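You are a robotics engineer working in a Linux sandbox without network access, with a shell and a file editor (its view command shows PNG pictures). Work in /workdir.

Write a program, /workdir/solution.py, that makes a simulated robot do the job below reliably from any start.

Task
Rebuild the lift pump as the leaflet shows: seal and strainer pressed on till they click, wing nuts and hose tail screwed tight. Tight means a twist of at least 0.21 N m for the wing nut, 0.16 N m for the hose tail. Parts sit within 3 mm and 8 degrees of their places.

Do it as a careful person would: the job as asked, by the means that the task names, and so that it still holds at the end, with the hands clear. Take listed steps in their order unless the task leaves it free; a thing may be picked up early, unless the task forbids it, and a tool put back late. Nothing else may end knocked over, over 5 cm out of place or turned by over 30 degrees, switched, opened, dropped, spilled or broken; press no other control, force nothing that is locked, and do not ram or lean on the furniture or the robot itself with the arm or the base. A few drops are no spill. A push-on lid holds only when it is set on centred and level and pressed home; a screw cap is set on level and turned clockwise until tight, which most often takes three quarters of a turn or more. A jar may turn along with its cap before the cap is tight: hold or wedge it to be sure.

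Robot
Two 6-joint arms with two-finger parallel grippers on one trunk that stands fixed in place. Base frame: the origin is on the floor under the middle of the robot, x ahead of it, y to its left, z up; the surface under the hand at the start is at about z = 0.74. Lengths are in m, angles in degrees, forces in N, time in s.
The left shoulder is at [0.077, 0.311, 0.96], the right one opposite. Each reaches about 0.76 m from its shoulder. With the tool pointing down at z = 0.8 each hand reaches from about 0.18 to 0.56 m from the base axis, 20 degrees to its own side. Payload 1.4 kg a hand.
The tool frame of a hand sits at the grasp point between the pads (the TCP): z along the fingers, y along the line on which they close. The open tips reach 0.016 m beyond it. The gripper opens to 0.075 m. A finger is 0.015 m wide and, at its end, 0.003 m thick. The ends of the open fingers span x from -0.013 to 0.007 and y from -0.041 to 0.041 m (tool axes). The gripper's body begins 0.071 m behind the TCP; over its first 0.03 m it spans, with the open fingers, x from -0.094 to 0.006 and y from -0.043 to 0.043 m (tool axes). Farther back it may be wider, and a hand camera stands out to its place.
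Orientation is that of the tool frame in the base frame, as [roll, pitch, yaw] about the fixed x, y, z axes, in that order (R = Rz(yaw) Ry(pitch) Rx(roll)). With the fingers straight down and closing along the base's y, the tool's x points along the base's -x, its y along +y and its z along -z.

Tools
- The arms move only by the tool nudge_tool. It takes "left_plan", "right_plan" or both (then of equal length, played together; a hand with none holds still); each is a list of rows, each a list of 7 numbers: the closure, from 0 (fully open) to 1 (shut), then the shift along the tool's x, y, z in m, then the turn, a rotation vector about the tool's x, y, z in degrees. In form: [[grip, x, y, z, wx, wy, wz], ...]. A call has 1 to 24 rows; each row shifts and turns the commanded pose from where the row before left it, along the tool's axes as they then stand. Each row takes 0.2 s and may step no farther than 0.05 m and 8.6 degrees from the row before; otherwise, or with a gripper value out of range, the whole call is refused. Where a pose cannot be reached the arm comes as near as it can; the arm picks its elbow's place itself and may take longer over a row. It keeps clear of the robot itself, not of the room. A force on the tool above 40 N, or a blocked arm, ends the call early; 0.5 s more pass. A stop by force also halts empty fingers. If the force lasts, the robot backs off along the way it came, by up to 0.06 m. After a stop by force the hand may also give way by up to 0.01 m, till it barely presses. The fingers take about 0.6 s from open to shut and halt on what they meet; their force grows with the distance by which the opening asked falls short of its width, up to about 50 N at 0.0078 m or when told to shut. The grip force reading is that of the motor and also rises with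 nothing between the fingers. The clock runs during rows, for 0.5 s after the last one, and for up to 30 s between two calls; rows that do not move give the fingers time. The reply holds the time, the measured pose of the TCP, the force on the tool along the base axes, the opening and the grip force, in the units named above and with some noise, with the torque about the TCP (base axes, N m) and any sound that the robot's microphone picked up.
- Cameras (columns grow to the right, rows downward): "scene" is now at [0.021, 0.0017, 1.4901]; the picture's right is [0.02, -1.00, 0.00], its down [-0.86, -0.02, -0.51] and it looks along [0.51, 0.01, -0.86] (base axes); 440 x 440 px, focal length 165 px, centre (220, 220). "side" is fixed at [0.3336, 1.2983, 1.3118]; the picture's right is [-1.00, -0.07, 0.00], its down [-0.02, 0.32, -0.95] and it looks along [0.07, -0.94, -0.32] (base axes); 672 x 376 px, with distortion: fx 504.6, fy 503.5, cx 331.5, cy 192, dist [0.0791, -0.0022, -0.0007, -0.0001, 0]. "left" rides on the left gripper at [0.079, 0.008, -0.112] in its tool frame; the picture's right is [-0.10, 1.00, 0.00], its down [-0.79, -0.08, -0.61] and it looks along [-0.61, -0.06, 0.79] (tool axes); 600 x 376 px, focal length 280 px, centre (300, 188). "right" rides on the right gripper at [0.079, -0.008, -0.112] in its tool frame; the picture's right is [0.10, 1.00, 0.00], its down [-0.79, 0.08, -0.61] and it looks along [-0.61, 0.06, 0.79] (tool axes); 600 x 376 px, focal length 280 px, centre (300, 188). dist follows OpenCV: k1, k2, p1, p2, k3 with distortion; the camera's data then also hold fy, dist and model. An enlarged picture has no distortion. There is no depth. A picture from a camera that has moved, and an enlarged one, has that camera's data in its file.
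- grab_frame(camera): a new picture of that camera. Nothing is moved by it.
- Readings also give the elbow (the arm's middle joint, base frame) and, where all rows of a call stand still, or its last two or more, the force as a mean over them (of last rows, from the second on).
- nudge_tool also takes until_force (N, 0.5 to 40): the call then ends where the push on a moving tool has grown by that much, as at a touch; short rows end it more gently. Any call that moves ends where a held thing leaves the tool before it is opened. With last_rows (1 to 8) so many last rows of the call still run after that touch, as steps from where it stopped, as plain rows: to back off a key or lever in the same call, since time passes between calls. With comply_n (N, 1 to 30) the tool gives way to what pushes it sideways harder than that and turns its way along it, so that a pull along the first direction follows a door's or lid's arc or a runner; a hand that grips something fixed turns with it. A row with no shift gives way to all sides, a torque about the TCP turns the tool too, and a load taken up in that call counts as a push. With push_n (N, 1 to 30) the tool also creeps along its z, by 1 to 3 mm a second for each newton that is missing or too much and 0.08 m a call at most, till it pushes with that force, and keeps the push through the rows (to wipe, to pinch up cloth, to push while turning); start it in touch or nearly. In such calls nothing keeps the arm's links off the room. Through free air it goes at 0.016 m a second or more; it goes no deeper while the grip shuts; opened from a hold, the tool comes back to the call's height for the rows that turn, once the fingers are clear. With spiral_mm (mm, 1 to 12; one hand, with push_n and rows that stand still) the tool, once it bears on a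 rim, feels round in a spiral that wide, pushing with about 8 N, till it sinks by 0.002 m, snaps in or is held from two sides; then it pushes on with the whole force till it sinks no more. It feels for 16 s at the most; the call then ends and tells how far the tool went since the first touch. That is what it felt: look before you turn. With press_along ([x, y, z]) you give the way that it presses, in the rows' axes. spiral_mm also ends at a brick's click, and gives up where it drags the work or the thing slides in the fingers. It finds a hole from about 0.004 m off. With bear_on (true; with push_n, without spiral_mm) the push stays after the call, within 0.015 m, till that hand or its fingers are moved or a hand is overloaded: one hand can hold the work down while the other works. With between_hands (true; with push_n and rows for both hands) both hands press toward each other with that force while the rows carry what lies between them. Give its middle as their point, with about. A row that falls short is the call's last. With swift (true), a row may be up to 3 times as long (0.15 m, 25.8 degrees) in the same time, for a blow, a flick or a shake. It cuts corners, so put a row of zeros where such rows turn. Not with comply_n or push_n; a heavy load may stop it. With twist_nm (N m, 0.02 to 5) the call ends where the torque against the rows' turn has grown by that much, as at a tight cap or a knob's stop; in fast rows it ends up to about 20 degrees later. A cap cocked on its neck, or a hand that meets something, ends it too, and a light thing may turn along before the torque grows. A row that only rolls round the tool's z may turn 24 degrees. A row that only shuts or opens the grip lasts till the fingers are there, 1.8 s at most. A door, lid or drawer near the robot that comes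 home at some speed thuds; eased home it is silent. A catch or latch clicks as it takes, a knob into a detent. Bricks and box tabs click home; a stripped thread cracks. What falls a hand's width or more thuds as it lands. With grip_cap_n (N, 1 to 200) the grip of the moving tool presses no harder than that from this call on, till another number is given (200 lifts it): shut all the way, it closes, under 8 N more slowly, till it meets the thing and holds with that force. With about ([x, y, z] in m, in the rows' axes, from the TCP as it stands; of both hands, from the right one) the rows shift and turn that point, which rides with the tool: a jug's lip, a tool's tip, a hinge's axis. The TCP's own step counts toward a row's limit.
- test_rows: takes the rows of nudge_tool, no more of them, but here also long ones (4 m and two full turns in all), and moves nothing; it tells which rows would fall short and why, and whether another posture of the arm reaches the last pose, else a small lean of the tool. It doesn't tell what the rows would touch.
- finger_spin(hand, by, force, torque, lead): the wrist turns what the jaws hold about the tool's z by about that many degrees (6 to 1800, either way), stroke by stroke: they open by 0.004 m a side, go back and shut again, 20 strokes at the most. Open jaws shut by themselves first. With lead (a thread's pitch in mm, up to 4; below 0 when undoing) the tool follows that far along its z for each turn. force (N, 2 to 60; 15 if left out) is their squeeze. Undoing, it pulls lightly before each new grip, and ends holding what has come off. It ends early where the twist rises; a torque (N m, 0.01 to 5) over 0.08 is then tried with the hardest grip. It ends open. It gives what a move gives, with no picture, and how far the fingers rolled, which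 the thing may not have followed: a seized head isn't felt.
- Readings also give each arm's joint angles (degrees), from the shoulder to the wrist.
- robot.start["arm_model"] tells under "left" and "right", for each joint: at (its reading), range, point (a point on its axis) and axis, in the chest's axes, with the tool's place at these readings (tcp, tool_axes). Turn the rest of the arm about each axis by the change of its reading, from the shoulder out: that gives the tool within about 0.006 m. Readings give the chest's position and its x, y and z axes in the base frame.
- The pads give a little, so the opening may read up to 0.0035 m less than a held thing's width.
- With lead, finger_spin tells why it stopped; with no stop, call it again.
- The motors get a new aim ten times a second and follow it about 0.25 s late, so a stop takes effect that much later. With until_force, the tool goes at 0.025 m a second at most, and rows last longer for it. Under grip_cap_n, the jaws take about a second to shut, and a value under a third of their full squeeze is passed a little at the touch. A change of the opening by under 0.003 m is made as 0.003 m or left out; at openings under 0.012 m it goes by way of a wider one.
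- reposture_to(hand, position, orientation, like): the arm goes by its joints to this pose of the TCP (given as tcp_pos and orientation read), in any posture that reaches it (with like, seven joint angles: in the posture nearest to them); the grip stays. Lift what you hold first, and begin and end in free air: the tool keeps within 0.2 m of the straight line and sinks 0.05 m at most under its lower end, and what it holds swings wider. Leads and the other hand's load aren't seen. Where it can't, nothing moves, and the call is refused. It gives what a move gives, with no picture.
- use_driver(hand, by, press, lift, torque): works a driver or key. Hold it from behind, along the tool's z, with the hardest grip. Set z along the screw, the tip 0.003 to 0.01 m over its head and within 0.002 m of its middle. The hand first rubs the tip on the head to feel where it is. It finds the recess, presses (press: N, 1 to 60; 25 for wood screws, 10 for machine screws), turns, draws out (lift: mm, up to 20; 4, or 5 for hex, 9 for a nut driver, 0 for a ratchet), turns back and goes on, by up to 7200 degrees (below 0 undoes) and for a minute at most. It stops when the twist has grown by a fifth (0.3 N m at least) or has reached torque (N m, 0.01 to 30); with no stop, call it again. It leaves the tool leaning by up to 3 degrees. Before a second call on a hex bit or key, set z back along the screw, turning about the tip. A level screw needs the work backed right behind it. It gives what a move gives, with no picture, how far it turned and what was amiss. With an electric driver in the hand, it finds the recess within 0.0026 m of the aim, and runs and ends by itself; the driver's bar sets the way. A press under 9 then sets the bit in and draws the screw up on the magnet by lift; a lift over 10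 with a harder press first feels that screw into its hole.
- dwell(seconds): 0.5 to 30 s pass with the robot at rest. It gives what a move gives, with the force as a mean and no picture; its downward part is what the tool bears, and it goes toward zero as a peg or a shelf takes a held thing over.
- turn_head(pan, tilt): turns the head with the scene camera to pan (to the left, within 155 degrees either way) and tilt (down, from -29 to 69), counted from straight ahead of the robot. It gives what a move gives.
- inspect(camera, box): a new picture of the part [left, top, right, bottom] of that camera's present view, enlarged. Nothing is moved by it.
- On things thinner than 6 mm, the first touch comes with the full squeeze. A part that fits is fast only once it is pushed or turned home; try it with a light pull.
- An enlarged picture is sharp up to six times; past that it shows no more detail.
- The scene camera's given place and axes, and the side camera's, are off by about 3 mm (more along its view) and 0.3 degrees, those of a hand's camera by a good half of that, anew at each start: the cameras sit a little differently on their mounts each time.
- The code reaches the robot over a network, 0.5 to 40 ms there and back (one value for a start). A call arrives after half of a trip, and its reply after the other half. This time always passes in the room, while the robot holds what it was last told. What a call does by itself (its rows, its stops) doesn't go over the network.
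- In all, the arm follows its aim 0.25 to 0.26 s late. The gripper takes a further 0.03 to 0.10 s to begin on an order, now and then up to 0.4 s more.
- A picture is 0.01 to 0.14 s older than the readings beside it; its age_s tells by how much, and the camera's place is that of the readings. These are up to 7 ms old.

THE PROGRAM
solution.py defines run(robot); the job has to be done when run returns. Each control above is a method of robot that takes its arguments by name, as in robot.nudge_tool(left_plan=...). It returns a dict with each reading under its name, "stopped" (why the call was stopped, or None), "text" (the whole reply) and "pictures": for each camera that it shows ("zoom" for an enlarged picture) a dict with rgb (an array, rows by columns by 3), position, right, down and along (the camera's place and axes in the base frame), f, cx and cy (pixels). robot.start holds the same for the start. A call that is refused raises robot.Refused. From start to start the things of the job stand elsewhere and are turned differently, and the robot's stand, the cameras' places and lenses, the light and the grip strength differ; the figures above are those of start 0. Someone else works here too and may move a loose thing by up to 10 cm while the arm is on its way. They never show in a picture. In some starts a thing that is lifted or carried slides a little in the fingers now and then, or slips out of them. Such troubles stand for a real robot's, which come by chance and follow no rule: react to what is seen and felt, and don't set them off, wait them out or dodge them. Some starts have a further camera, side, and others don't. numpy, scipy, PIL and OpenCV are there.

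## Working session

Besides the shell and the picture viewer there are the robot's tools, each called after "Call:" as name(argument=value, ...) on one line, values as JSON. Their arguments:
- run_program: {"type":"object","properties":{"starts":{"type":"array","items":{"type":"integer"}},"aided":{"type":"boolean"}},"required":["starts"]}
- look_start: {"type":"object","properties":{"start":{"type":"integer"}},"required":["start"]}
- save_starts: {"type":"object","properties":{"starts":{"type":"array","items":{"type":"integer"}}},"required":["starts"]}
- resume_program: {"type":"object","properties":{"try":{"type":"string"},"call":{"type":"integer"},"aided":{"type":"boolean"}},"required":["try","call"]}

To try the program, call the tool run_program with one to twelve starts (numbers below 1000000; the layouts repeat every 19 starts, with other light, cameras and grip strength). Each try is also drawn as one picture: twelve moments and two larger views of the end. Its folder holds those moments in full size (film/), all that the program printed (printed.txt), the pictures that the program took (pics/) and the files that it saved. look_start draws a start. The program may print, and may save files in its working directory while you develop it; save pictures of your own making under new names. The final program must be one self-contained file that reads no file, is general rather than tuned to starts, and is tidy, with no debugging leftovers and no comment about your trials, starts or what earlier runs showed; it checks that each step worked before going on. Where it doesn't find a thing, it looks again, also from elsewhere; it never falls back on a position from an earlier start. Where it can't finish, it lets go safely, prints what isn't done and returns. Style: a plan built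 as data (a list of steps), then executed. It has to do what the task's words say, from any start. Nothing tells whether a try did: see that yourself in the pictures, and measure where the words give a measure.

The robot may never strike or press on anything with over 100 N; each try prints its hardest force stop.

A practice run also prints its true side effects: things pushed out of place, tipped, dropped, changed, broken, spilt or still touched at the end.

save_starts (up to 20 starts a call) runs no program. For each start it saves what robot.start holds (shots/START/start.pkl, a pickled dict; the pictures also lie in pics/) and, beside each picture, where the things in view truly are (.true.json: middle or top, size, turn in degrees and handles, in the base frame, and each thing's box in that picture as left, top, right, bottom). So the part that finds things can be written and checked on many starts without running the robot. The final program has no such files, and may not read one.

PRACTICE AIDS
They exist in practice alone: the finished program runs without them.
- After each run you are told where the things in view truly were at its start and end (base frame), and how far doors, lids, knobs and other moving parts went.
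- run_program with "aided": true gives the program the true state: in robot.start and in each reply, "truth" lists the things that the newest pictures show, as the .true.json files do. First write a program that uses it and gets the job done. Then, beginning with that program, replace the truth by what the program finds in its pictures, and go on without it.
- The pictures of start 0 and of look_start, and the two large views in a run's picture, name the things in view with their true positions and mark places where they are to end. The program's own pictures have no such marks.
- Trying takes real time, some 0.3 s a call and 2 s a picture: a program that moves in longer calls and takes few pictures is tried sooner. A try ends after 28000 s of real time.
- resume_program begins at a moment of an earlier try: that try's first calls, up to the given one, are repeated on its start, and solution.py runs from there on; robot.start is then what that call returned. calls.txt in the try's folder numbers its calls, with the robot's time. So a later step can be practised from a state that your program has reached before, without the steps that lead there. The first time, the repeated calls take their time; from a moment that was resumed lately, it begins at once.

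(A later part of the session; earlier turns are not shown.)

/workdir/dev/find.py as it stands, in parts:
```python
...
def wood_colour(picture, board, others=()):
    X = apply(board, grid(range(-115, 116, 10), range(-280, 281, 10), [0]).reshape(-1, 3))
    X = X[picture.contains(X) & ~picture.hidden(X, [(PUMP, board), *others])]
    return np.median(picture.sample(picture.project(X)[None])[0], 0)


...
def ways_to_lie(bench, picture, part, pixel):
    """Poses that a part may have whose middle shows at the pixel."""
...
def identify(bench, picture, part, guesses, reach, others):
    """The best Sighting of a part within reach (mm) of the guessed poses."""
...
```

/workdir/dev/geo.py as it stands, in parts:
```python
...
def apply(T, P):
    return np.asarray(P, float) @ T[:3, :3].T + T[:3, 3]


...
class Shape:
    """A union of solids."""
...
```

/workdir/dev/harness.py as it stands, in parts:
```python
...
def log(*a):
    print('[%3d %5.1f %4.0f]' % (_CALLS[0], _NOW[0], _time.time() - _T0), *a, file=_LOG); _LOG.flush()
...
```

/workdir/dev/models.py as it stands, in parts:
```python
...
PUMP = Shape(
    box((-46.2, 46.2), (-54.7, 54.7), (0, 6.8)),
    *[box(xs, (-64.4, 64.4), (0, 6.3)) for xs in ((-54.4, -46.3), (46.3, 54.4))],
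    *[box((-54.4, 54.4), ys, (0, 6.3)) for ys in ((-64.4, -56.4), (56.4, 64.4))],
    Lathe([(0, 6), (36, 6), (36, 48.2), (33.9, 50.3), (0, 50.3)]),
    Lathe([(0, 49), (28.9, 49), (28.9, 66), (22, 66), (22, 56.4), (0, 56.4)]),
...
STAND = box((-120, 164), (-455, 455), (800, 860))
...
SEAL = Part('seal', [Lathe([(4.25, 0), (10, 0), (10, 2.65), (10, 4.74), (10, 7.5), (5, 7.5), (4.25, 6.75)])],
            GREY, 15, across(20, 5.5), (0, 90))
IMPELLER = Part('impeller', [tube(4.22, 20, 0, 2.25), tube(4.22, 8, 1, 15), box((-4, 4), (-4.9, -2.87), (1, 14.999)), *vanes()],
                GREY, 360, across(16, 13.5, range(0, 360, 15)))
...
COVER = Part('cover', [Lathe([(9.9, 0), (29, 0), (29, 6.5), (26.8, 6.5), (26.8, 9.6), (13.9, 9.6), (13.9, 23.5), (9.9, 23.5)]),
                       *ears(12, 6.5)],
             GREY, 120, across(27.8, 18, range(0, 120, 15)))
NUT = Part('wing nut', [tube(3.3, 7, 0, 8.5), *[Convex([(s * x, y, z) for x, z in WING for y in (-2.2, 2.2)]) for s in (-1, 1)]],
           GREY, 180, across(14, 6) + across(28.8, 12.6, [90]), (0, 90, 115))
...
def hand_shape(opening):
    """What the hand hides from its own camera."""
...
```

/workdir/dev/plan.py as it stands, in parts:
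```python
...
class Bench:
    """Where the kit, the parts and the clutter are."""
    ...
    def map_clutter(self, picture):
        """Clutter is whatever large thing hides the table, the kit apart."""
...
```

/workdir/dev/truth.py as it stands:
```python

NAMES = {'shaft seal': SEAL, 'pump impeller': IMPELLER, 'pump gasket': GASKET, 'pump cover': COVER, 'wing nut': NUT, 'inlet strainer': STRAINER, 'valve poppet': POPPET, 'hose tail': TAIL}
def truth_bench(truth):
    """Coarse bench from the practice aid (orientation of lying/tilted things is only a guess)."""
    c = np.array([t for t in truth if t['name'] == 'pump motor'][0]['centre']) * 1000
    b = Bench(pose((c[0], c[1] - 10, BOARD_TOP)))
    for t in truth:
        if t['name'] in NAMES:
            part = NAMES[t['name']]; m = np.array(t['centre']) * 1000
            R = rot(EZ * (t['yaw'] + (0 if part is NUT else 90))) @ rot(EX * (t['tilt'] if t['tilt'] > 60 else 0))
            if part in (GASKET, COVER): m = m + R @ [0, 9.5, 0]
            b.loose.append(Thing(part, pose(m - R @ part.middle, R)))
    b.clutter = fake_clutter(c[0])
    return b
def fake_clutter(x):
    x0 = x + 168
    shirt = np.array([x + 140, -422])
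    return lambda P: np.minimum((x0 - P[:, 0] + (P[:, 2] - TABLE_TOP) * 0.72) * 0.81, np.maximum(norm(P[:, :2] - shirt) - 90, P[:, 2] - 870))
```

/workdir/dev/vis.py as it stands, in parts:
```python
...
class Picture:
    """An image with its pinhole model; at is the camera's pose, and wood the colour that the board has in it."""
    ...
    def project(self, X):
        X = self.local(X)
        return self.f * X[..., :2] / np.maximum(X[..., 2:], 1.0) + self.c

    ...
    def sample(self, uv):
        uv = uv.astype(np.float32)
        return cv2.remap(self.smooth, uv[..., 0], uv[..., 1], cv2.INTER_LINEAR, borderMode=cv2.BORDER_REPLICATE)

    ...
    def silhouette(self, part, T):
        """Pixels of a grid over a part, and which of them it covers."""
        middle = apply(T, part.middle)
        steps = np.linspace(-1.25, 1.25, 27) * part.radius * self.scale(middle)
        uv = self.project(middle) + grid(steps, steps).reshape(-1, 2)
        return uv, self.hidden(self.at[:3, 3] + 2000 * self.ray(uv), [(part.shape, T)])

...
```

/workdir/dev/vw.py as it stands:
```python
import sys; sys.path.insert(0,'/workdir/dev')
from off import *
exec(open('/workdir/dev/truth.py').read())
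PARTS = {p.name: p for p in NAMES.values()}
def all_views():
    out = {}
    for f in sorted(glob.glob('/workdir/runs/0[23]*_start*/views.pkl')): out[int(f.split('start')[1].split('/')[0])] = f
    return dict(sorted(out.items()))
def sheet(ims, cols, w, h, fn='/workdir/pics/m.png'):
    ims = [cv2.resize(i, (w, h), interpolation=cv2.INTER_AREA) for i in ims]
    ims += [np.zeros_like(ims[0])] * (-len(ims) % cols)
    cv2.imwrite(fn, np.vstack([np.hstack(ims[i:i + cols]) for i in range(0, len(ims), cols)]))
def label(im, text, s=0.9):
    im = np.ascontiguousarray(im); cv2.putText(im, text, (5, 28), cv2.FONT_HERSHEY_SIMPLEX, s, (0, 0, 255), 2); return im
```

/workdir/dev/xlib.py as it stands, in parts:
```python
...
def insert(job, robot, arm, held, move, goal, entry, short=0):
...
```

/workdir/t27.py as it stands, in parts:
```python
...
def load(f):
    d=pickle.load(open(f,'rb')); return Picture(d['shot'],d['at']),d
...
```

View /workdir/pics/m.png

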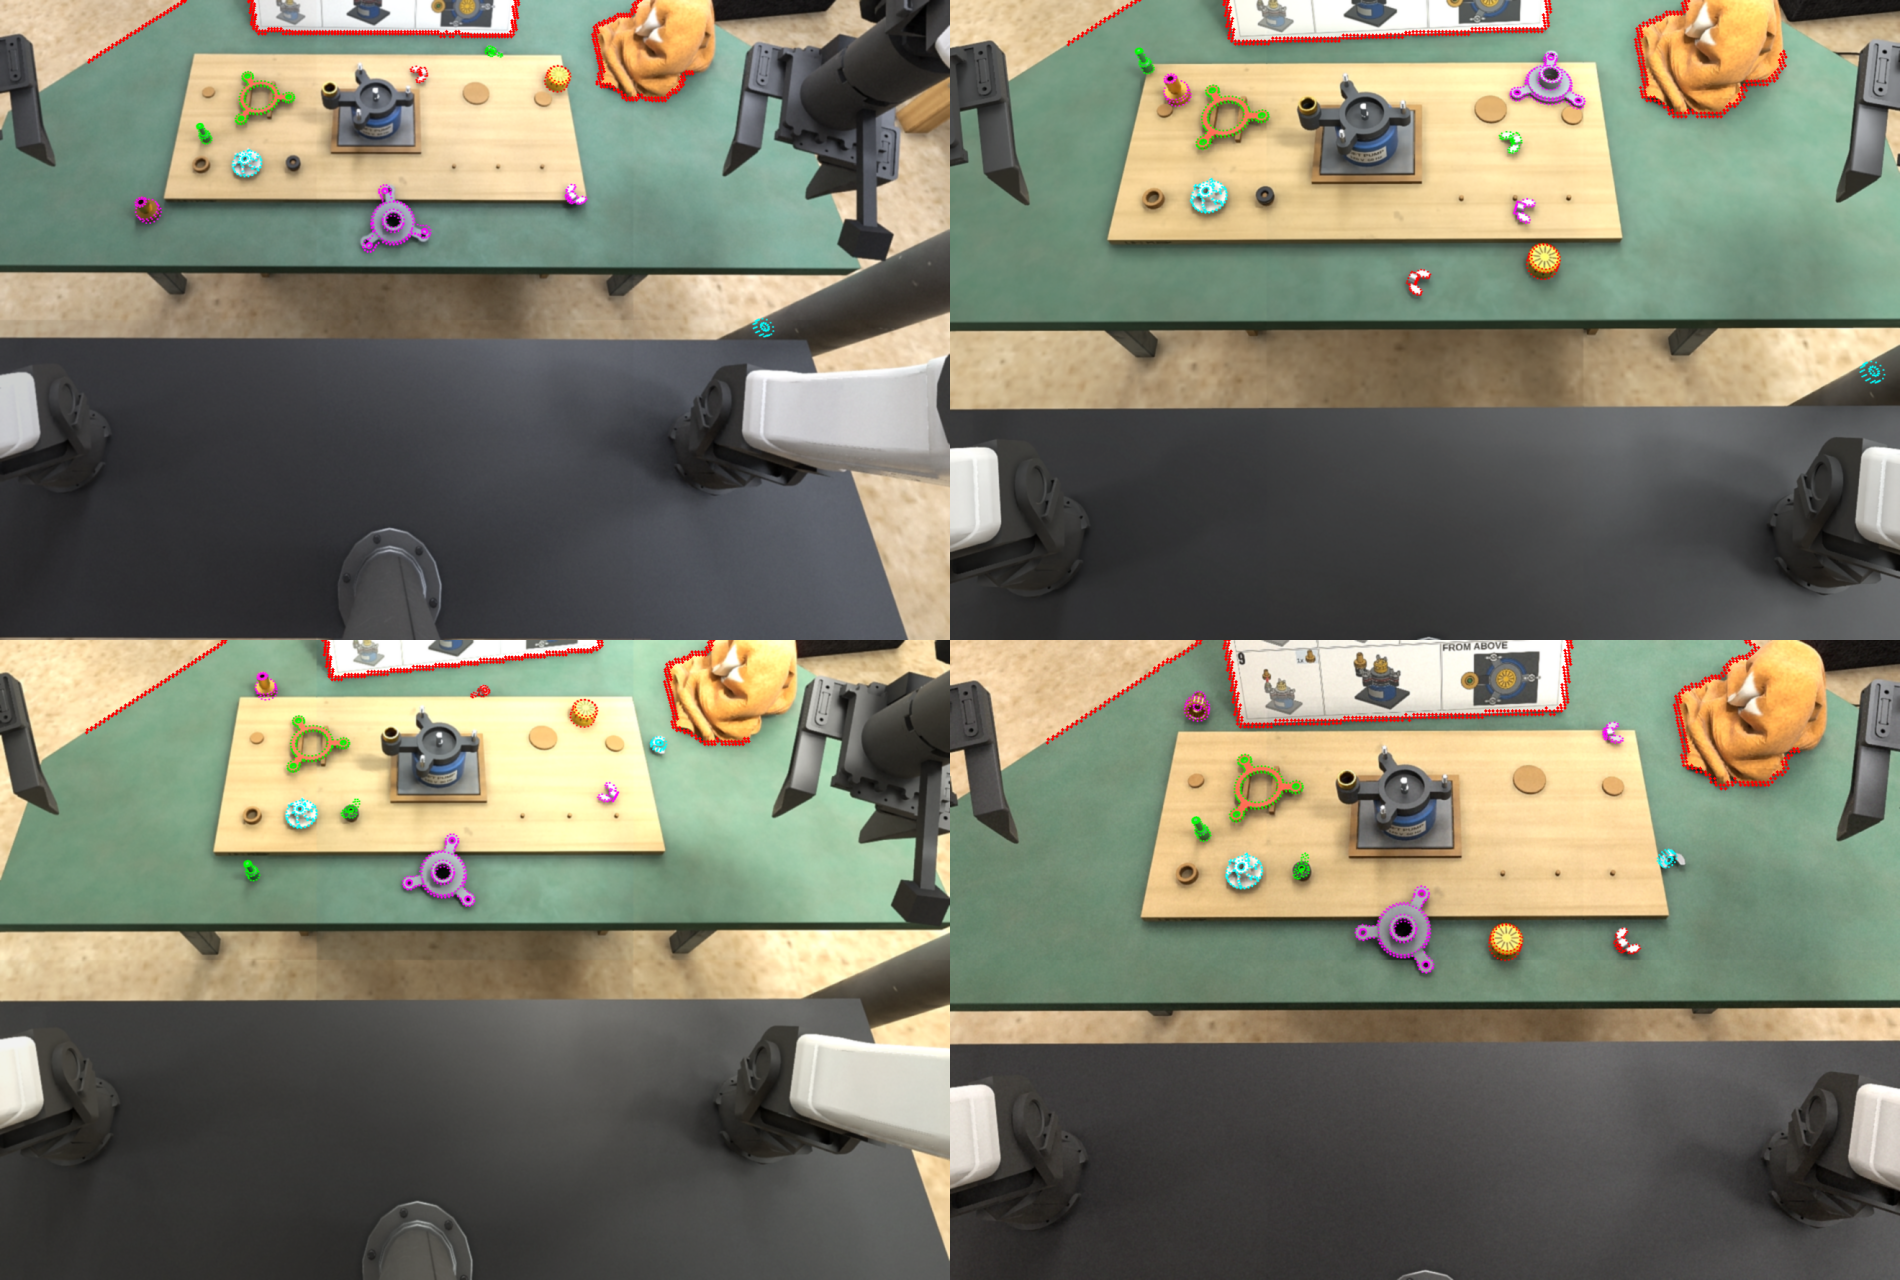

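```bash
cd /workdir; ls runs; cut -c1-230 runs/019_start6/log.txt | grep -v "^\[.*\] *\[" | sed -n '1,200p' | grep -E "twist|turn|gripped|see|first|stopped" | head -70
```

```text
002_start0
003_start0
004_start0
005_start16
006_start0
007_start0
007_start19
007_start8
008_start0
009_start6
010_start6
011_start6
012_start6
013_start6
014_start6
015_start6
016_start6
017_start6
018_start6
019_start6
020_start0
020_start1
020_start2
020_start3
020_start4
020_start5
020_start6
020_start7
020_start8
020_start9
021_start10
021_start11
021_start12
021_start13
021_start14
021_start15
021_start16
021_start17
021_start18
021_start8
022_start19
022_start20
022_start21
022_start22
025_start21
026_start21
027_start21
027_start23
027_start24
027_start25
[311 352.1  431]   see wing nut [-0.71  0.46  0.69 -0.2  -0.21 50.29] 0.34 o002_see [([507.0, 138.0, 761.0], 91.0, 90), ([395.0, -24.0, 840.0], -125.0, 0), ([233.0, -224.0, 747.0], -63.0, 90)]
[315 359.2  454]    <nudge_tool {'twist_nm': 0.15}> stopped=stopped in row 10 (right hand): the torque grew by the amount asked; the commanded pose is now the measured one stopped in row 10 (right hand): the torque grew by the amo
[381 413.6  598]    <nudge_tool {}> stopped=None heard: snap
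[389 423.4  636]    <nudge_tool {}> stopped=stopped in row 2 (left hand): the force on the tool passed its limit at 41 N (the readings are from after the stop); the commanded pose is now the measured one stops so far: 1, the harde
[390 424.7  641]    <nudge_tool {}> stopped=None stops so far: 1, the hardest at 41 N
[392 425.5  644]    <nudge_tool {}> stopped=None stops so far: 1, the hardest at 41 N
[394 426.2  647]    <reposture_to {'hand': 'left'}> stopped=None stops so far: 1, the hardest at 41 N
[395 427.2  649]    <nudge_tool {}> stopped=None stops so far: 1, the hardest at 41 N
[396 428.1  650]    <nudge_tool {}> stopped=None stops so far: 1, the hardest at 41 N
[399 429.3  652]    <nudge_tool {}> stopped=None stops so far: 1, the hardest at 41 N
[400 431.2  653]    <nudge_tool {}> stopped=None stops so far: 1, the hardest at 41 N
[402 432.3  655]    <nudge_tool {}> stopped=None stops so far: 1, the hardest at 41 N
[403 433.8  656]    <nudge_tool {}> stopped=None stops so far: 1, the hardest at 41 N
[404 435.4  657]    <nudge_tool {}> stopped=None stops so far: 1, the hardest at 41 N
[406 436.4  660]    <nudge_tool {}> stopped=None stops so far: 1, the hardest at 41 N
[407 437.3  662]    <nudge_tool {}> stopped=None stops so far: 1, the hardest at 41 N
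[409 438.9  664]    <nudge_tool {}> stopped=None stops so far: 1, the hardest at 41 N
[412 439.8  666]    <nudge_tool {}> stopped=None stops so far: 1, the hardest at 41 N
[414 441.5  669]    <nudge_tool {}> stopped=None stops so far: 1, the hardest at 41 N
[415 443.1  671]    <nudge_tool {}> stopped=None stops so far: 1, the hardest at 41 N
[418 444.6  675]    <nudge_tool {}> stopped=None stops so far: 1, the hardest at 41 N
[419 446.3  680]    <nudge_tool {}> stopped=None stops so far: 1, the hardest at 41 N
[421 447.3  683]    <nudge_tool {}> stopped=None stops so far: 1, the hardest at 41 N
[422 448.2  684]    <nudge_tool {}> stopped=None stops so far: 1, the hardest at 41 N
[424 448.2  685]   see poppet [-0.09 -0.12 -5.7   0.21 -0.16  1.12] 0.54 o026_see [([395.0, 82.0, 833.0], -126.0, 0)]
[425 449.5  686]    <nudge_tool {}> stopped=None stops so far: 1, the hardest at 41 N
[426 451.4  687]    <nudge_tool {}> stopped=None stops so far: 1, the hardest at 41 N
[428 452.5  689]    <nudge_tool {}> stopped=None stops so far: 1, the hardest at 41 N
[429 454.0  690]    <nudge_tool {}> stopped=None stops so far: 1, the hardest at 41 N
[431 455.0  693]    <nudge_tool {}> stopped=None stops so far: 1, the hardest at 41 N
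[432 455.9  695]    <nudge_tool {}> stopped=None stops so far: 1, the hardest at 41 N
[434 458.3  699]    <nudge_tool {}> stopped=None stops so far: 1, the hardest at 41 N
[437 459.3  701]    <nudge_tool {}> stopped=None stops so far: 1, the hardest at 41 N
[439 460.9  703]    <nudge_tool {}> stopped=None stops so far: 1, the hardest at 41 N
[440 462.5  705]    <nudge_tool {}> stopped=None stops so far: 1, the hardest at 41 N
[441 464.0  707]    <nudge_tool {}> stopped=None stops so far: 1, the hardest at 41 N
[444 465.5  710]    <nudge_tool {}> stopped=None stops so far: 1, the hardest at 41 N
[445 467.2  714]    <nudge_tool {}> stopped=None stops so far: 1, the hardest at 41 N
[447 471.7  734]    <nudge_tool {'swift': True}> stopped=None stops so far: 1, the hardest at 41 N
[449 472.7  737]    <nudge_tool {}> stopped=None stops so far: 1, the hardest at 41 N
[450 475.2  739]    <nudge_tool {'swift': True}> stopped=None stops so far: 1, the hardest at 41 N
[451 475.2  739]   see hose tail [-0.16  0.14  7.19 -0.07 -0.27  0.44] 0.43 o036_see [([395.0, 82.0, 852.0], 172.0, 0)]
[452 476.0  740]    <nudge_tool {}> stopped=None stops so far: 1, the hardest at 41 N
[453 477.4  744]    <nudge_tool {}> stopped=None stops so far: 1, the hardest at 41 N
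[454 483.6  767]    <nudge_tool {'twist_nm': 0.1, 'swift': True}> stopped=None stops so far: 1, the hardest at 41 N
[455 484.9  770]    <nudge_tool {}> stopped=None stops so far: 1, the hardest at 41 N
[456 487.4  772]    <nudge_tool {'swift': True}> stopped=None stops so far: 1, the hardest at 41 N
[457 487.4  772]   see hose tail [-0.12  0.03  5.35  0.04 -0.1   0.11] 0.36 o037_see [([395.0, 82.0, 851.0], -8.0, 0)]
[458 488.2  773]    <nudge_tool {}> stopped=None stops so far: 1, the hardest at 41 N
[459 489.7  778]    <nudge_tool {}> stopped=None stops so far: 1, the hardest at 41 N
[460 496.6  804]    <nudge_tool {'twist_nm': 0.1, 'swift': True}> stopped=None stops so far: 1, the hardest at 41 N
[461 497.5  806]    <nudge_tool {}> stopped=None stops so far: 1, the hardest at 41 N
[462 500.1  808]    <nudge_tool {'swift': True}> stopped=None stops so far: 1, the hardest at 41 N
[463 500.1  808]   see hose tail [-0.18  0.13  5.01  0.01 -0.17  0.83] 0.41 o038_see [([395.0, 82.0, 850.0], 171.0, 0)]
[464 500.9  809]    <nudge_tool {}> stopped=None stops so far: 1, the hardest at 41 N
[465 501.8  812]    <nudge_tool {}> stopped=None stops so far: 1, the hardest at 41 N
[466 507.9  836]    <nudge_tool {'twist_nm': 0.1, 'swift': True}> stopped=None stops so far: 1, the hardest at 41 N
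[467 508.8  838]    <nudge_tool {}> stopped=None stops so far: 1, the hardest at 41 N
[468 511.4  840]    <nudge_tool {'swift': True}> stopped=None stops so far: 1, the hardest at 41 N
[469 511.4  840]   see hose tail [-0.06  0.04  3.91  0.04 -0.18  0.63] 0.35 o039_see [([395.0, 82.0, 850.0], -10.0, 0)]
[470 512.2  841]    <nudge_tool {}> stopped=None stops so far: 1, the hardest at 41 N
[471 513.6  846]    <nudge_tool {}> stopped=None stops so far: 1, the hardest at 41 N
[472 519.0  867]    <nudge_tool {'twist_nm': 0.1, 'swift': True}> stopped=None stops so far: 1, the hardest at 41 N
[473 519.9  869]    <nudge_tool {}> stopped=None stops so far: 1, the hardest at 41 N
[474 522.4  871]    <nudge_tool {'swift': True}> stopped=None stops so far: 1, the hardest at 41 N
[475 522.4  872]   see hose tail [-0.13  0.04  2.98  0.   -0.18 -1.35] 0.35 o040_see [([395.0, 82.0, 849.0], 169.0, 0)]
[476 523.2  872]    <nudge_tool {}> stopped=None stops so far: 1, the hardest at 41 N
[477 524.1  875]    <nudge_tool {}> stopped=None stops so far: 1, the hardest at 41 N
[478 529.8  897]    <nudge_tool {'twist_nm': 0.1, 'swift': True}> stopped=stopped in row 18 (left hand): the torque grew by the amount asked; the commanded pose is now the measured one stops so far: 1, the hardest at 41 N | stoppe
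[479 530.5  900]    <nudge_tool {}> stopped=None stops so far: 1, the hardest at 41 N
```

```bash
cd /workdir; cat > t43.py <<'EOF'
import sys; sys.path.insert(0,'/workdir/dev')
from vw import *
import collections
st = collections.defaultdict(list); ims = []
for s, f in all_views().items():
    D = pickle.load(open(f, 'rb')); bench = Bench(D['board'])
    sc = Picture(D['scene']['shot'], D['scene']['at']); sc.wood = wood_colour(sc, bench.board); bench.map_clutter(sc)
    wood = {c['hand']: wood_colour(Picture(c['shot'], c['at']), D['board'], [(hand_shape(75), c['tool'])]) for c in D['cal']}
    for v in D['views']:
        part = PARTS[v['part']]
        if part not in (SEAL, IMPELLER, COVER, NUT): continue
        for cam, p in (('hand', Picture(v['shot'], v['at'], wood[v['hand']])), ('scene', sc)):
            if cam == 'scene' and not v['first']: continue
            others = [(hand_shape(75), v['tool'])] * (cam == 'hand') + [(PUMP, D['board']), (Shape(STAND), np.eye(4))]
            r = identify(bench, p, part, ways_to_lie(bench, p, part, p.project(v['m'])), 10, others)
            uv, ins = p.silhouette(part, r.T); c = p.sample(uv[ins][None])[0]
            L = np.log((c[:, 1] + 4) / (p.wood[1] + 4))
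            if r.share > 0.3: st[part.name, cam].append(np.percentile(L, (10, 50, 90)))
            if part is IMPELLER and cam == 'hand':
                q = p.cut(apply(r.T, (0, 0, 15)), 7); ims.append(cv2.resize(np.clip(q.smooth, 0, 255).astype(np.uint8)[:, :, ::-1], (260, 260)))
for k, v in sorted(st.items()):
    v = np.array(v); print(k, len(v), v.mean(0), 'median range', v[:, 1].min().round(2), v[:, 1].max().round(2))
sheet(ims, 7, 260, 260)
EOF
time python3 t43.py
```

```text
('cover', 'hand') 13 [-0.95 -0.45 -0.25] median range -0.7 -0.18
('cover', 'scene') 7 [-0.99 -0.26 -0.11] median range -0.36 -0.11
('impeller', 'hand') 13 [-0.67 -0.19  0.09] median range -0.39 0.06
('impeller', 'scene') 7 [-0.48 -0.04  0.17] median range -0.07 0.0
('seal', 'hand') 6 [-1.94 -1.27 -1.09] median range -1.35 -1.17
('seal', 'scene') 7 [-1.54 -0.97 -0.8 ] median range -1.0 -0.94
('wing nut', 'hand') 37 [-0.78 -0.2   0.11] median range -0.91 0.44
('wing nut', 'scene') 21 [-0.66 -0.01  0.15] median range -0.58 0.25
real	1m42.676s
user	1m42.480s
sys	0m0.160s
```

```bash
cd /workdir; cut -c1-250 runs/019_start6/log.txt | grep -v "stops so far" | grep -E "twist stop|turn |gripped|first|turned|settle|above|entered|down|press" | head -90
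```

```text
[314 354.8  435]    gripped off [-0.43 -0.32 -0.39  0.04  0.02 -0.17] lag [ 0.14  0.36  0.01 -0.03 -0.01  0.01] F [-0.5, -0.9, -0.3] [-0.01, 0.01, -0.04] open 12.8
[315 359.2  454]    twist stop -36.0 off [ 0.01 -0.03 -0.3  -0.39 -0.03 -0.  ] lag [0. 0. 0. 0. 0. 0.] F [0.3, 0.2, -0.6] [-0.13, -0.04, -0.03] open 12.1
[317 359.9  457]    turn -38 off [ 0.2  -0.25 -0.07 -0.26 -0.09  1.49] lag [ 0.02 -0.01 -0.    0.14  0.13  1.49] F [2.5, 1.9, -0.2] [-0.06, -0.06, 0.15] open 12.1
[319 360.7  461]    turn -41 off [-0.54  0.35 -0.51 -0.25 -0.11  2.08] lag [-0.16  0.04 -0.22  0.41  0.26  1.95] F [-2.3, -3.9, -1.3] [-0.02, 0.05, 0.3] open 12.1
[320 361.4  464]    turn -44 off [ 0.51 -1.22 -0.69 -0.24 -0.23  1.94] lag [ 0.03  0.17 -0.49  0.7   0.21  2.06] F [0.1, 0.3, 2.3] [-0.07, 0.09, 0.13] open 12.1
[321 362.1  467]    turn -47 off [-0.41  0.04 -0.6  -0.34 -0.15  2.41] lag [-0.14  0.08 -0.31  0.57  0.22  2.33] F [0.1, -0.4, 1.6] [-0.15, 0.07, 0.33] open 12.1
[323 362.9  471]    turn -50 off [ 0.65 -1.29 -0.58 -0.24 -0.17  2.34] lag [ 0.11  0.18 -0.47  0.77  0.31  2.5 ] F [-4.2, -4.8, -2.0] [-0.01, -0.21, 0.3] open 12.1
[324 363.6  475]    turn -53 off [ 0.32 -0.92 -0.48 -0.53 -0.27  2.55] lag [-0.07  0.12 -0.35  0.66  0.01  2.61] F [-3.6, -2.9, -2.5] [-0.21, -0.11, 0.35] open 12.1
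[325 364.4  478]    turn -56 off [ 0.49 -1.15 -0.27 -0.45 -0.38  2.89] lag [-0.03  0.3  -0.62  1.    0.06  2.99] F [1.0, 0.0, -0.7] [-0.18, 0.05, 0.34] open 12.1
[327 365.1  481]    turn -59 off [ 0.75 -1.48 -0.57 -0.42 -0.19  2.59] lag [ 0.07  0.16 -0.45  0.82  0.12  2.77] F [-0.3, -2.1, -0.7] [-0.22, -0.08, 0.38] open 12.1
[328 365.8  484]    turn -62 off [ 0.52 -1.3  -0.46 -0.51 -0.18  2.96] lag [ 0.01  0.17 -0.43  0.84  0.08  3.1 ] F [-1.3, -1.7, -1.6] [-0.21, -0.09, 0.44] open 12.1
[329 366.5  487]    turn -65 off [-0.51  0.18 -0.17 -0.72 -0.23  3.5 ] lag [-0.3   0.12 -0.28  0.75 -0.1   3.38] F [2.8, 1.9, -0.1] [-0.15, 0.17, 0.51] open 12.1
[331 367.3  491]    turn -68 off [ 0.05 -0.73 -0.36 -0.81 -0.2   3.57] lag [-0.18  0.09 -0.28  0.78 -0.16  3.59] F [0.9, -0.7, -1.0] [-0.18, 0.17, 0.46] open 12.1
[332 368.0  495]    turn -71 off [ 0.7  -1.04  0.05 -0.67 -0.34  3.83] lag [-0.09  0.29 -0.54  1.17 -0.13  3.96] F [3.8, 3.0, 0.7] [-0.13, 0.16, 0.52] open 12.1
[333 368.7  498]    turn -74 off [-0.12  0.05 -0.25 -0.94 -0.23  4.24] lag [-0.32  0.06 -0.21  0.91 -0.3   4.17] F [1.7, -2.0, -1.8] [-0.18, 0.18, 0.66] open 12.1
[335 369.5  502]    turn -77 off [ 0.53 -1.26 -0.34 -0.81 -0.38  4.41] lag [-0.14  0.37 -0.76  1.48 -0.31  4.53] F [0.5, -1.5, -0.5] [-0.25, 0.2, 0.55] open 12.1
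[336 370.4  506]    turn -80 off [ 0.79 -1.46 -0.53 -1.01 -0.14  4.51] lag [-0.1   0.08 -0.31  1.08 -0.37  4.68] F [-2.5, -2.4, -1.3] [-0.21, 0.0, 0.51] open 12.1
[337 371.1  509]    turn -83 off [ 0.65 -1.55 -0.53 -0.9  -0.31  4.48] lag [-0.12  0.31 -0.7   1.45 -0.47  4.64] F [-2.4, -4.3, -0.5] [-0.15, -0.01, 0.66] open 12.1
[339 371.9  513]    turn -86 off [ 0.02 -0.75 -0.33 -1.06 -0.19  4.92] lag [-0.27  0.18 -0.43  1.22 -0.56  4.93] F [-1.0, -3.2, -1.8] [-0.25, 0.25, 0.79] open 12.1
[340 372.6  516]    turn -89 off [ 0.27 -1.14 -0.42 -0.98 -0.22  4.95] lag [-0.2   0.28 -0.62  1.44 -0.59  5.04] F [1.3, -1.2, -1.3] [-0.29, 0.23, 0.72] open 12.3
[341 373.3  519]    turn -92 off [ 0.14 -1.62 -0.51 -1.2  -0.01  5.16] lag [-0.18  0.13 -0.38  1.14 -0.7   5.27] F [-2.4, -2.5, -1.2] [-0.26, 0.16, 0.8] open 12.3
[343 374.1  522]    turn -95 off [ 0.5  -0.82  0.18 -1.12 -0.19  5.62] lag [-0.26  0.23 -0.39  1.38 -0.81  5.67] F [6.3, 3.9, -0.1] [-0.26, 0.32, 0.78] open 12.3
[344 374.9  526]    turn -98 off [ 0.36 -1.29 -0.01 -1.18 -0.09  5.29] lag [-0.22  0.16 -0.32  1.16 -0.9   5.35] F [4.3, 3.6, -1.6] [-0.37, 0.21, 0.68] open 12.3
[345 375.6  529]    turn -101 off [-0.27 -1.58 -0.3  -1.11 -0.14  5.93] lag [-0.24  0.47 -0.9   1.72 -0.95  5.98] F [2.0, -1.7, -1.3] [-0.22, 0.49, 0.93] open 12.3
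[371 404.8  565]   settle [ 1.59 -1.41  1.4  -0.17 -0.2  -0.14] [ 0.18  0.41 -0.4  -0.35  0.08  0.25]
[373 404.8  566]   snap o010_above
[373 404.8  566]    above part-goal [-1.88  1.23 13.23] lag [ 0.34  0.82 -0.58  0.15  0.3   0.55] F [-1.9, 1.7, 0.5] [0.01, -0.02, 0.0] open 32.8 [([393.0, 22.0, 859.0], 22.0, 1)]
[374 406.3  570]    entered part-goal [-0.17  0.26  9.33] lag [ 0.29  0.92 -0.35  0.23  0.28  0.52] F [0.6, -0.6, 0.6] [-0.01, 0.01, 0.04] open 32.8 
[376 408.0  577]   snap o011_down
[376 408.0  577]    down part-goal [ 0.07 -0.29  3.4 ] lag [ 0.3   1.63  0.18 -0.75  0.22  0.53] F [-0.6, 0.4, 5.9] [0.05, 0.06, -0.01] open 32.8 [([395.0, 20.0, 850.0], 22.0, 2)]
[378 410.3  585]    press 4 part-goal [-0.32 -0.32  3.27] lag [ 0.13  1.45  0.82  1.5  -0.11  0.01] F [0.3, 0.0, 4.9] [0.05, 0.08, -0.01] open 32.8 
[380 412.6  594]    press 8 part-goal [-1.09 -0.62  2.47] lag [0.11 2.83 1.53 3.33 0.08 0.05] F [1.4, 0.3, 9.5] [0.06, 0.03, 0.02] open 32.8 
[382 414.9  603]    press 12 part-goal [-1.64 -0.41  0.61] lag [ 0.09  4.25  2.09  5.34  0.22 -0.08] F [-1.3, 1.9, 13.8] [0.07, 0.03, -0.02] open 32.8 
[384 417.2  612]    press 16 part-goal [-2.54  0.16 -0.34] lag [-0.03  5.61  3.38  6.31  0.03 -0.06] F [-1.6, 1.2, 19.8] [0.0, 0.01, -0.02] open 32.8 
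[386 419.5  621]    press 20 part-goal [-5.45  1.69 -3.21] lag [ 0.08  7.09  3.71  8.23  0.14 -0.08] F [-1.2, 1.6, 22.9] [-0.02, -0.01, 0.0] open 32.8 
[388 422.0  631]    press 25 part-goal [-6.98  2.62 -8.1 ] lag [ 0.06  8.19  5.14 10.37  0.17 -0.14] F [-0.4, 1.7, 27.5] [-0.1, -0.01, -0.04] open 32.8 
[390 424.7  641]    press 30 part-goal [ 0.31 -1.69  2.04] lag [ 0.02  0.03 -0.04  0.01  0.01  0.02] F [-1.7, 2.1, 3.2] [0.05, -0.13, 0.02] open 32.8 
[391 424.7  642]   snap o012_pressed
[391 424.7  642]    pressed part-goal [ 0.42 -1.59  2.17] lag [-0.   -0.01  0.09 -0.16 -0.01 -0.02] F [-1.7, 2.1, 3.2] [0.05, -0.13, 0.02] open 32.8 [([394.0, 20.0, 849.0], 22.0, 0)]
[415 443.1  671]   settle [ 0.27 -0.18 -0.37 -0.08  0.06 -0.27] [ 0.06  0.04 -0.1  -0.05  0.15  0.14]
[417 443.1  672]   snap o023_above
[417 443.1  672]    above part-goal [ 0.05  0.65 20.38] lag [ 0.21  0.35  0.22 -0.28  0.44  0.45] F [0.6, 1.1, 0.8] [0.02, 0.05, 0.03] open 6.6 [([395.0, 83.0, 859.0], -126.0, 1)]
[418 444.6  675]    entered part-goal [ 0.77 -0.11 14.64] lag [ 0.14  0.27  0.37 -0.23  0.1   0.03] F [-0.4, -0.8, 0.8] [0.02, 0.04, 0.04] open 6.6 
[420 446.3  681]   snap o024_down
[420 446.3  681]    down part-goal [ 0.37 -0.58 -0.08] lag [ 0.2   0.19  0.35 -0.18  0.03  0.1 ] F [0.1, -1.0, 0.6] [0.04, 0.02, -0.02] open 6.6 [([395.0, 82.0, 839.0], -126.0, 1)]
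[441 464.0  707]   settle [ 0.28 -0.07  0.65 -0.29 -0.18 -0.08] [ 0.01 -0.27 -0.07  0.    0.14  0.07]
[443 464.0  709]   snap o034_above
[443 464.0  709]    above part-goal [-0.88 -0.23 25.99] lag [ 0.28 -0.07  0.39 -0.53  0.41  0.45] F [-0.9, -0.2, 0.4] [0.04, 0.03, 0.04] open 29.0 [([395.0, 82.0, 871.0], -9.0, 1)]
[444 465.5  710]    entered part-goal [ 0.39  0.88 20.11] lag [ 0.06  0.01  0.3  -0.3   0.43  0.21] F [0.0, 0.5, -0.1] [0.0, -0.03, 0.02] open 29.0 
[446 467.2  715]   snap o035_down
[446 467.2  715]    down part-goal [-0.28 -0.41  8.22] lag [ 0.21  0.07  0.78 -0.93  0.28  0.3 ] F [0.2, 0.2, 2.5] [-0.01, -0.06, 0.05] open 29.0 [([395.0, 82.0, 853.0], -9.0, 0)]
[447 471.7  734]    first off [ 0.75  0.98 -1.4   0.36 -0.09  0.3 ] lag [0.1  0.75 0.61 0.   0.23 0.23] F [2.0, -2.0, 3.2] [-0.02, -0.06, 0.07] open 29.0
[453 477.4  744]    gripped off [ 0.22  0.18 -0.03  0.1   0.21 -0.02] lag [-0.2   0.11  0.19 -0.46 -0.26 -0.11] F [-0.9, 0.5, 0.7] [0.01, -0.02, 0.01] open 29.0
[454 483.6  767]    turned 0 off [ 0.08  0.59 -1.15  0.49 -0.03  0.05] lag [ 0.09  0.09 -0.13  0.07  0.53  0.31] F [-3.5, 2.8, 0.8] [-0.06, -0.22, 0.07] open 28.8
[459 489.7  778]    gripped off [ 0.3   0.81  0.68  0.16 -0.06  0.19] lag [-0.2   0.27  0.31 -0.34 -0.06 -0.07] F [1.3, 0.0, 1.9] [0.1, 0.24, 0.02] open 28.8
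[460 496.6  804]    turned 1 off [-0.6  -0.51 -0.16  0.   -0.05  0.11] lag [ 0.11  0.42 -0.4   0.34  0.13  0.36] F [-2.3, -0.2, -1.6] [0.13, 0.08, 0.05] open 28.8
[465 501.8  812]    gripped off [ 0.68  1.23 -0.86  0.08  0.01  0.19] lag [-0.32  0.1  -0.01 -0.02 -0.15 -0.2 ] F [-0.3, 1.5, -0.2] [-0.05, -0.04, -0.01] open 28.8
[466 507.9  836]    turned 2 off [-0.57 -0.71 -1.91 -0.08  0.    0.11] lag [ 0.09  0.26 -0.57  0.66  0.03  0.34] F [-1.8, -0.1, 0.3] [0.26, 0.21, 0.08] open 28.8
[471 513.6  846]    gripped off [0.99 1.23 0.49 0.12 0.07 0.02] lag [-0.35  0.23  0.26 -0.34 -0.16 -0.41] F [-1.7, 1.1, 0.2] [-0.24, -0.26, -0.02] open 28.8
[472 519.0  867]    turned 3 off [-0.76 -0.62 -0.6  -0.01  0.29 -0.15] lag [ 0.05  0.13 -0.04 -0.1  -0.07  0.03] F [-4.7, 2.4, 0.4] [0.0, -0.16, 0.06] open 28.8
[477 524.1  875]    gripped off [ 0.63  1.46  0.54  0.21  0.02 -0.08] lag [-0.31  0.32 -0.06 -0.14 -0.06 -0.47] F [-0.8, 1.0, 0.3] [-0.04, -0.02, 0.01] open 28.8
[478 529.8  897]    turned 4 off [-0.92 -1.8  -0.18 -0.09  0.42 19.9 ] lag [0. 0. 0. 0. 0. 0.] F [1.4, 0.0, 0.6] [-0.07, -0.02, -0.14] open 28.4
[485 536.8  915]    twist stop -1.8 off [-0.23  0.98 -2.01 -0.04 -0.32 -0.  ] lag [0. 0. 0. 0. 0. 0.] F [-0.9, 0.8, 0.4] [0.13, 0.1, -0.22] open 28.6
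[487 537.6  919]    turn -4 off [ 0.01  0.7  -1.98 -0.07  0.06  2.1 ] lag [-0.11 -0.22 -0.12 -0.18  0.03  2.04] F [-2.6, 2.2, 0.2] [-0.2, -0.29, 0.22] open 28.6
[489 538.3  923]    turn -7 off [-0.25  0.36 -1.86 -0.09  0.3   2.63] lag [-0.12 -0.39  0.19 -0.58 -0.06  2.59] F [-1.0, 0.1, 0.0] [-0.19, -0.24, 0.31] open 28.6
[490 539.1  927]    turn -10 off [-0.19  0.07 -1.94  0.02  0.35  3.16] lag [-0.07 -0.56  0.46 -0.97  0.08  3.18] F [0.1, 0.2, 0.4] [-0.24, -0.25, 0.32] open 28.6
[491 539.8  930]    turn -13 off [-0.18  0.19 -1.9  -0.08  0.47  2.94] lag [-0.15 -0.56  0.47 -0.93 -0.06  2.89] F [0.3, -1.8, -0.7] [-0.07, -0.06, 0.27] open 28.6
[493 540.5  934]    turn -16 off [-0.17 -0.23 -1.91 -0.14  0.28  4.18] lag [-0.08 -0.53  0.42 -1.03  0.17  4.23] F [1.3, -2.4, -0.6] [0.09, 0.03, 0.57] open 28.6
[494 541.3  937]    turn -19 off [ 0.44 -0.36 -1.89 -0.28  0.39  5.15] lag [-0.19 -0.7   0.69 -1.33  0.14  5.11] F [1.4, -2.3, 0.6] [0.11, -0.03, 0.81] open 28.6
[495 542.0  940]    turn -22 off [ 0.74 -0.54 -1.82 -0.22  0.26  4.94] lag [-0.13 -0.68  0.68 -1.18  0.31  4.92] F [1.4, -2.4, 1.4] [0.08, 0.01, 0.79] open 28.8
[497 542.7  943]    turn -25 off [ 1.46 -0.21 -1.85 -0.13  0.02  4.83] lag [-0.14 -0.63  0.59 -0.93  0.56  4.77] F [1.2, -2.5, 0.0] [0.05, 0.04, 0.65] open 28.8
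[498 543.5  946]    turn -28 off [ 1.77 -0.18 -1.65 -0.38 -0.25  4.12] lag [-0.18 -0.3   0.09 -0.19  0.45  4.  ] F [3.5, -3.8, 0.1] [0.08, 0.06, 0.57] open 29.0
[499 544.2  949]    turn -31 off [ 2.48 -0.06 -1.87 -0.24 -0.15  4.08] lag [-0.23 -0.55  0.44 -0.4   0.54  3.89] F [1.2, -0.6, 0.2] [0.12, 0.04, 0.44] open 29.0
[501 544.9  953]    turn -34 off [ 2.38 -0.23 -1.79 -0.1  -0.09  3.23] lag [-0.17 -0.6   0.54 -0.37  0.53  3.07] F [0.9, -1.4, 0.3] [0.08, 0.03, 0.28] open 29.0
[502 545.7  956]    turn -37 off [ 3.57 -0.09 -1.71 -0.12 -0.31  1.91] lag [-0.23 -0.55  0.45  0.15  0.4   1.66] F [2.8, -1.9, 0.8] [0.02, 0.02, 0.14] open 28.6
[503 546.4  959]    turn -40 off [ 4.07 -0.17 -1.52 -0.19 -0.49  2.39] lag [-0.24 -0.49  0.38  0.27  0.55  2.11] F [2.8, -2.8, 0.1] [0.1, 0.01, 0.31] open 28.4
[505 547.1  963]    turn -43 off [ 3.57 -0.56 -1.73 -0.25 -0.64  3.37] lag [-0.14 -0.36  0.13  0.41  0.83  3.17] F [0.0, 0.2, -0.4] [0.12, 0.02, 0.43] open 28.4
[506 547.9  966]    turn -46 off [ 3.27 -0.95 -1.8  -0.35 -0.4   4.25] lag [-0.16 -0.51  0.36  0.08  0.82  4.06] F [1.6, -1.6, 0.0] [0.03, -0.01, 0.58] open 28.4
[507 548.6  969]    turn -49 off [ 3.97 -0.14 -2.09 -0.53 -0.46  5.11] lag [-0.36 -0.44  0.18  0.3   0.89  4.72] F [-2.0, 0.3, 0.3] [0.21, 0.03, 0.81] open 28.4
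[509 549.3  973]    turn -52 off [ 4.34 -1.11 -1.71 -0.52 -0.51  5.62] lag [-0.25 -0.55  0.44  0.16  1.1   5.3 ] F [1.7, -3.0, 0.6] [0.25, 0.1, 0.74] open 28.6
[510 550.1  976]    turn -55 off [ 5.11 -1.17 -1.53 -0.48 -0.63  4.65] lag [-0.26 -0.58  0.5   0.38  1.    4.3 ] F [2.3, -2.6, -0.4] [0.36, 0.02, 0.59] open 28.6
[511 550.8  979]    turn -58 off [ 5.98 -2.02 -1.85 -0.54 -0.83  3.95] lag [-0.21 -0.65  0.51  0.78  0.94  3.65] F [2.2, -0.8, 0.8] [0.25, -0.01, 0.39] open 28.6
[513 551.5  982]    turn -61 off [ 7.82 -2.85 -1.19 -0.88 -1.52  2.02] lag [-0.21 -0.32  0.05  1.91  0.58  1.73] F [3.3, -3.2, 0.6] [0.12, 0.05, 0.19] open 27.5
[514 552.2  984]    turn -64 off [ 8.19 -3.52 -1.4  -0.78 -1.42  2.67] lag [-0.15 -0.6   0.46  1.6   0.8   2.41] F [0.1, -0.1, 0.6] [0.14, -0.04, 0.27] open 27.1
[515 553.0  987]    turn -67 off [ 8.35 -4.09 -1.5  -0.91 -1.46  3.16] lag [-0.12 -0.61  0.43  1.74  0.85  2.93] F [1.0, -0.2, 0.3] [0.23, 0.01, 0.35] open 27.1
```

View /workdir/pics/m.png

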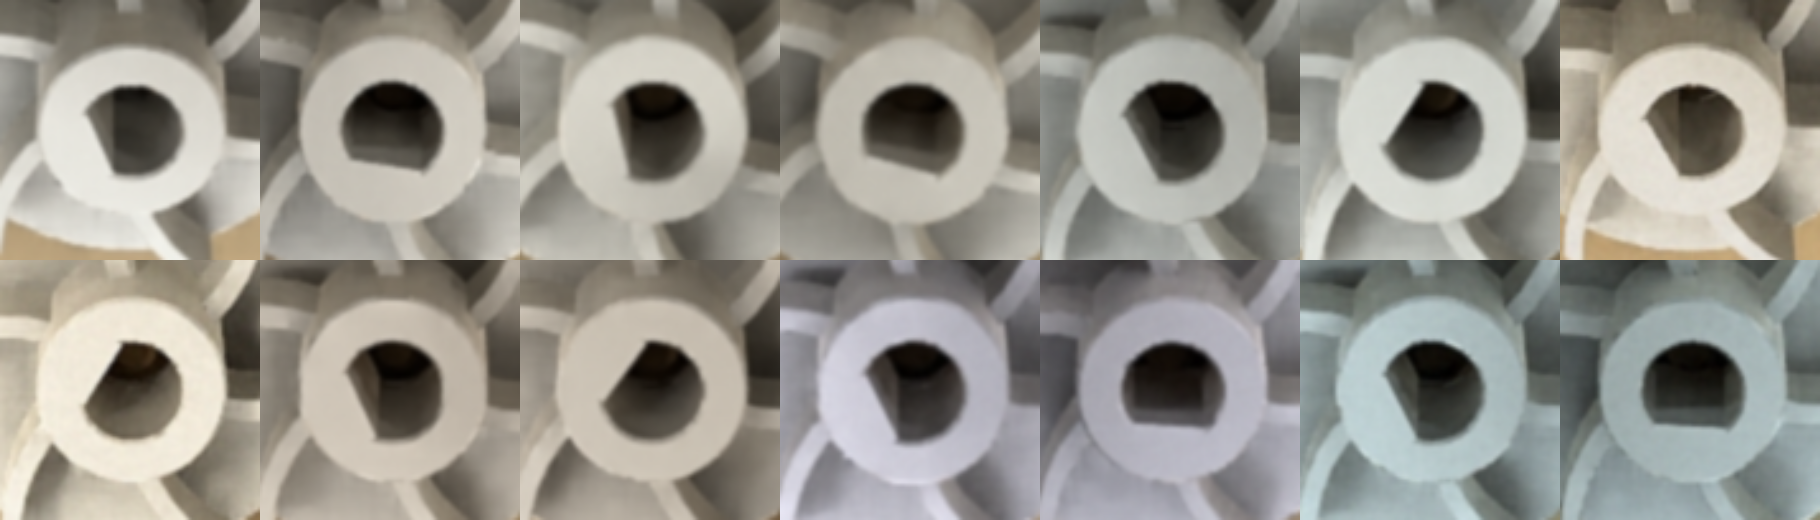

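```bash
cd /workdir; df -h . | tail -1; du -sh runs; grep -h "left at" runs/01*/log.txt | cut -c1-150; python3 -c "import numpy, scipy, cv2, sys; print(numpy.__version__, scipy.__version__, cv2.__version__, sys.version)"; mkdir -p old; cp -r dev old/dev_ctx5; mv t[0-9].py t[1-3][0-9].py t32.txt old/; cat runs/019_start6/calls.txt | head -5; ls runs/019_start6 | head -8; ls runs/019_start6/pics | head -4
```

```text
/dev/vda        252G  2.8G   79G   4% /
1.3G	runs
[ 74  73.0  105]   left at [-0.33  0.08 58.05] 0.556214520927188 o023_left [([395.0, 20.0, 815.0], -109.0, 0)]
[104  97.0  142]   left at [ 0.19  0.14 72.46] 0.5170576426079028 o036_left [([395.0, 20.0, 834.0], -92.0, 1)]
[140 129.6  199]   left at [-2.64  0.2  93.32] 0.07741035277653896 o049_left [([430.0, 183.0, 764.0], -92.0, 0)]
[145 130.8  195]   left at [-0.41  0.17 70.37] 0.4875248673917276 o022_left [([395.0, 20.0, 831.0], -92.0, 1)]
[176 159.7  239]   left at [-1.88  1.33 86.85] 0.09042231625934789 o034_left [([435.0, 183.0, 764.0], -91.0, 0)]
[173 149.8  124]   left at [ 0.04  0.09 64.7 ] 0.49433422268904353 o004_left
[204 184.7   56]   left at [ 0.11  0.09 66.22] 0.6741681980768396 o011_left [([395.0, 9.0, 822.0], -91.0, 0)]
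[241 216.8  134]   left at [-0.69  0.37 70.08] 0.60532740366381 o025_left [([395.0, 9.0, 836.0], -90.0, 0)]
[398 428.1  651]   left at [ 0.94 -1.43 82.53] 0.34179069543939655 o015_left [([394.0, 20.0, 849.0], 22.0, 0)]
2.3.5 1.16.1 4.12.0 3.13.15 (main, Aug  5 2026, 12:25:43) [GCC 15.3.0]
1 1.8 s nudge_tool
2 3.3 s nudge_tool
3 3.3 s grab_frame
4 5.8 s nudge_tool
5 5.9 s inspect
calls.txt
ck_nut.pkl
ck_poppet.pkl
ck_strainer.pkl
ck_tail_on.pkl
ck_tail_snug.pkl
film
film.png
358_zoom.json
358_zoom.png
359_zoom.json
359_zoom.png
```

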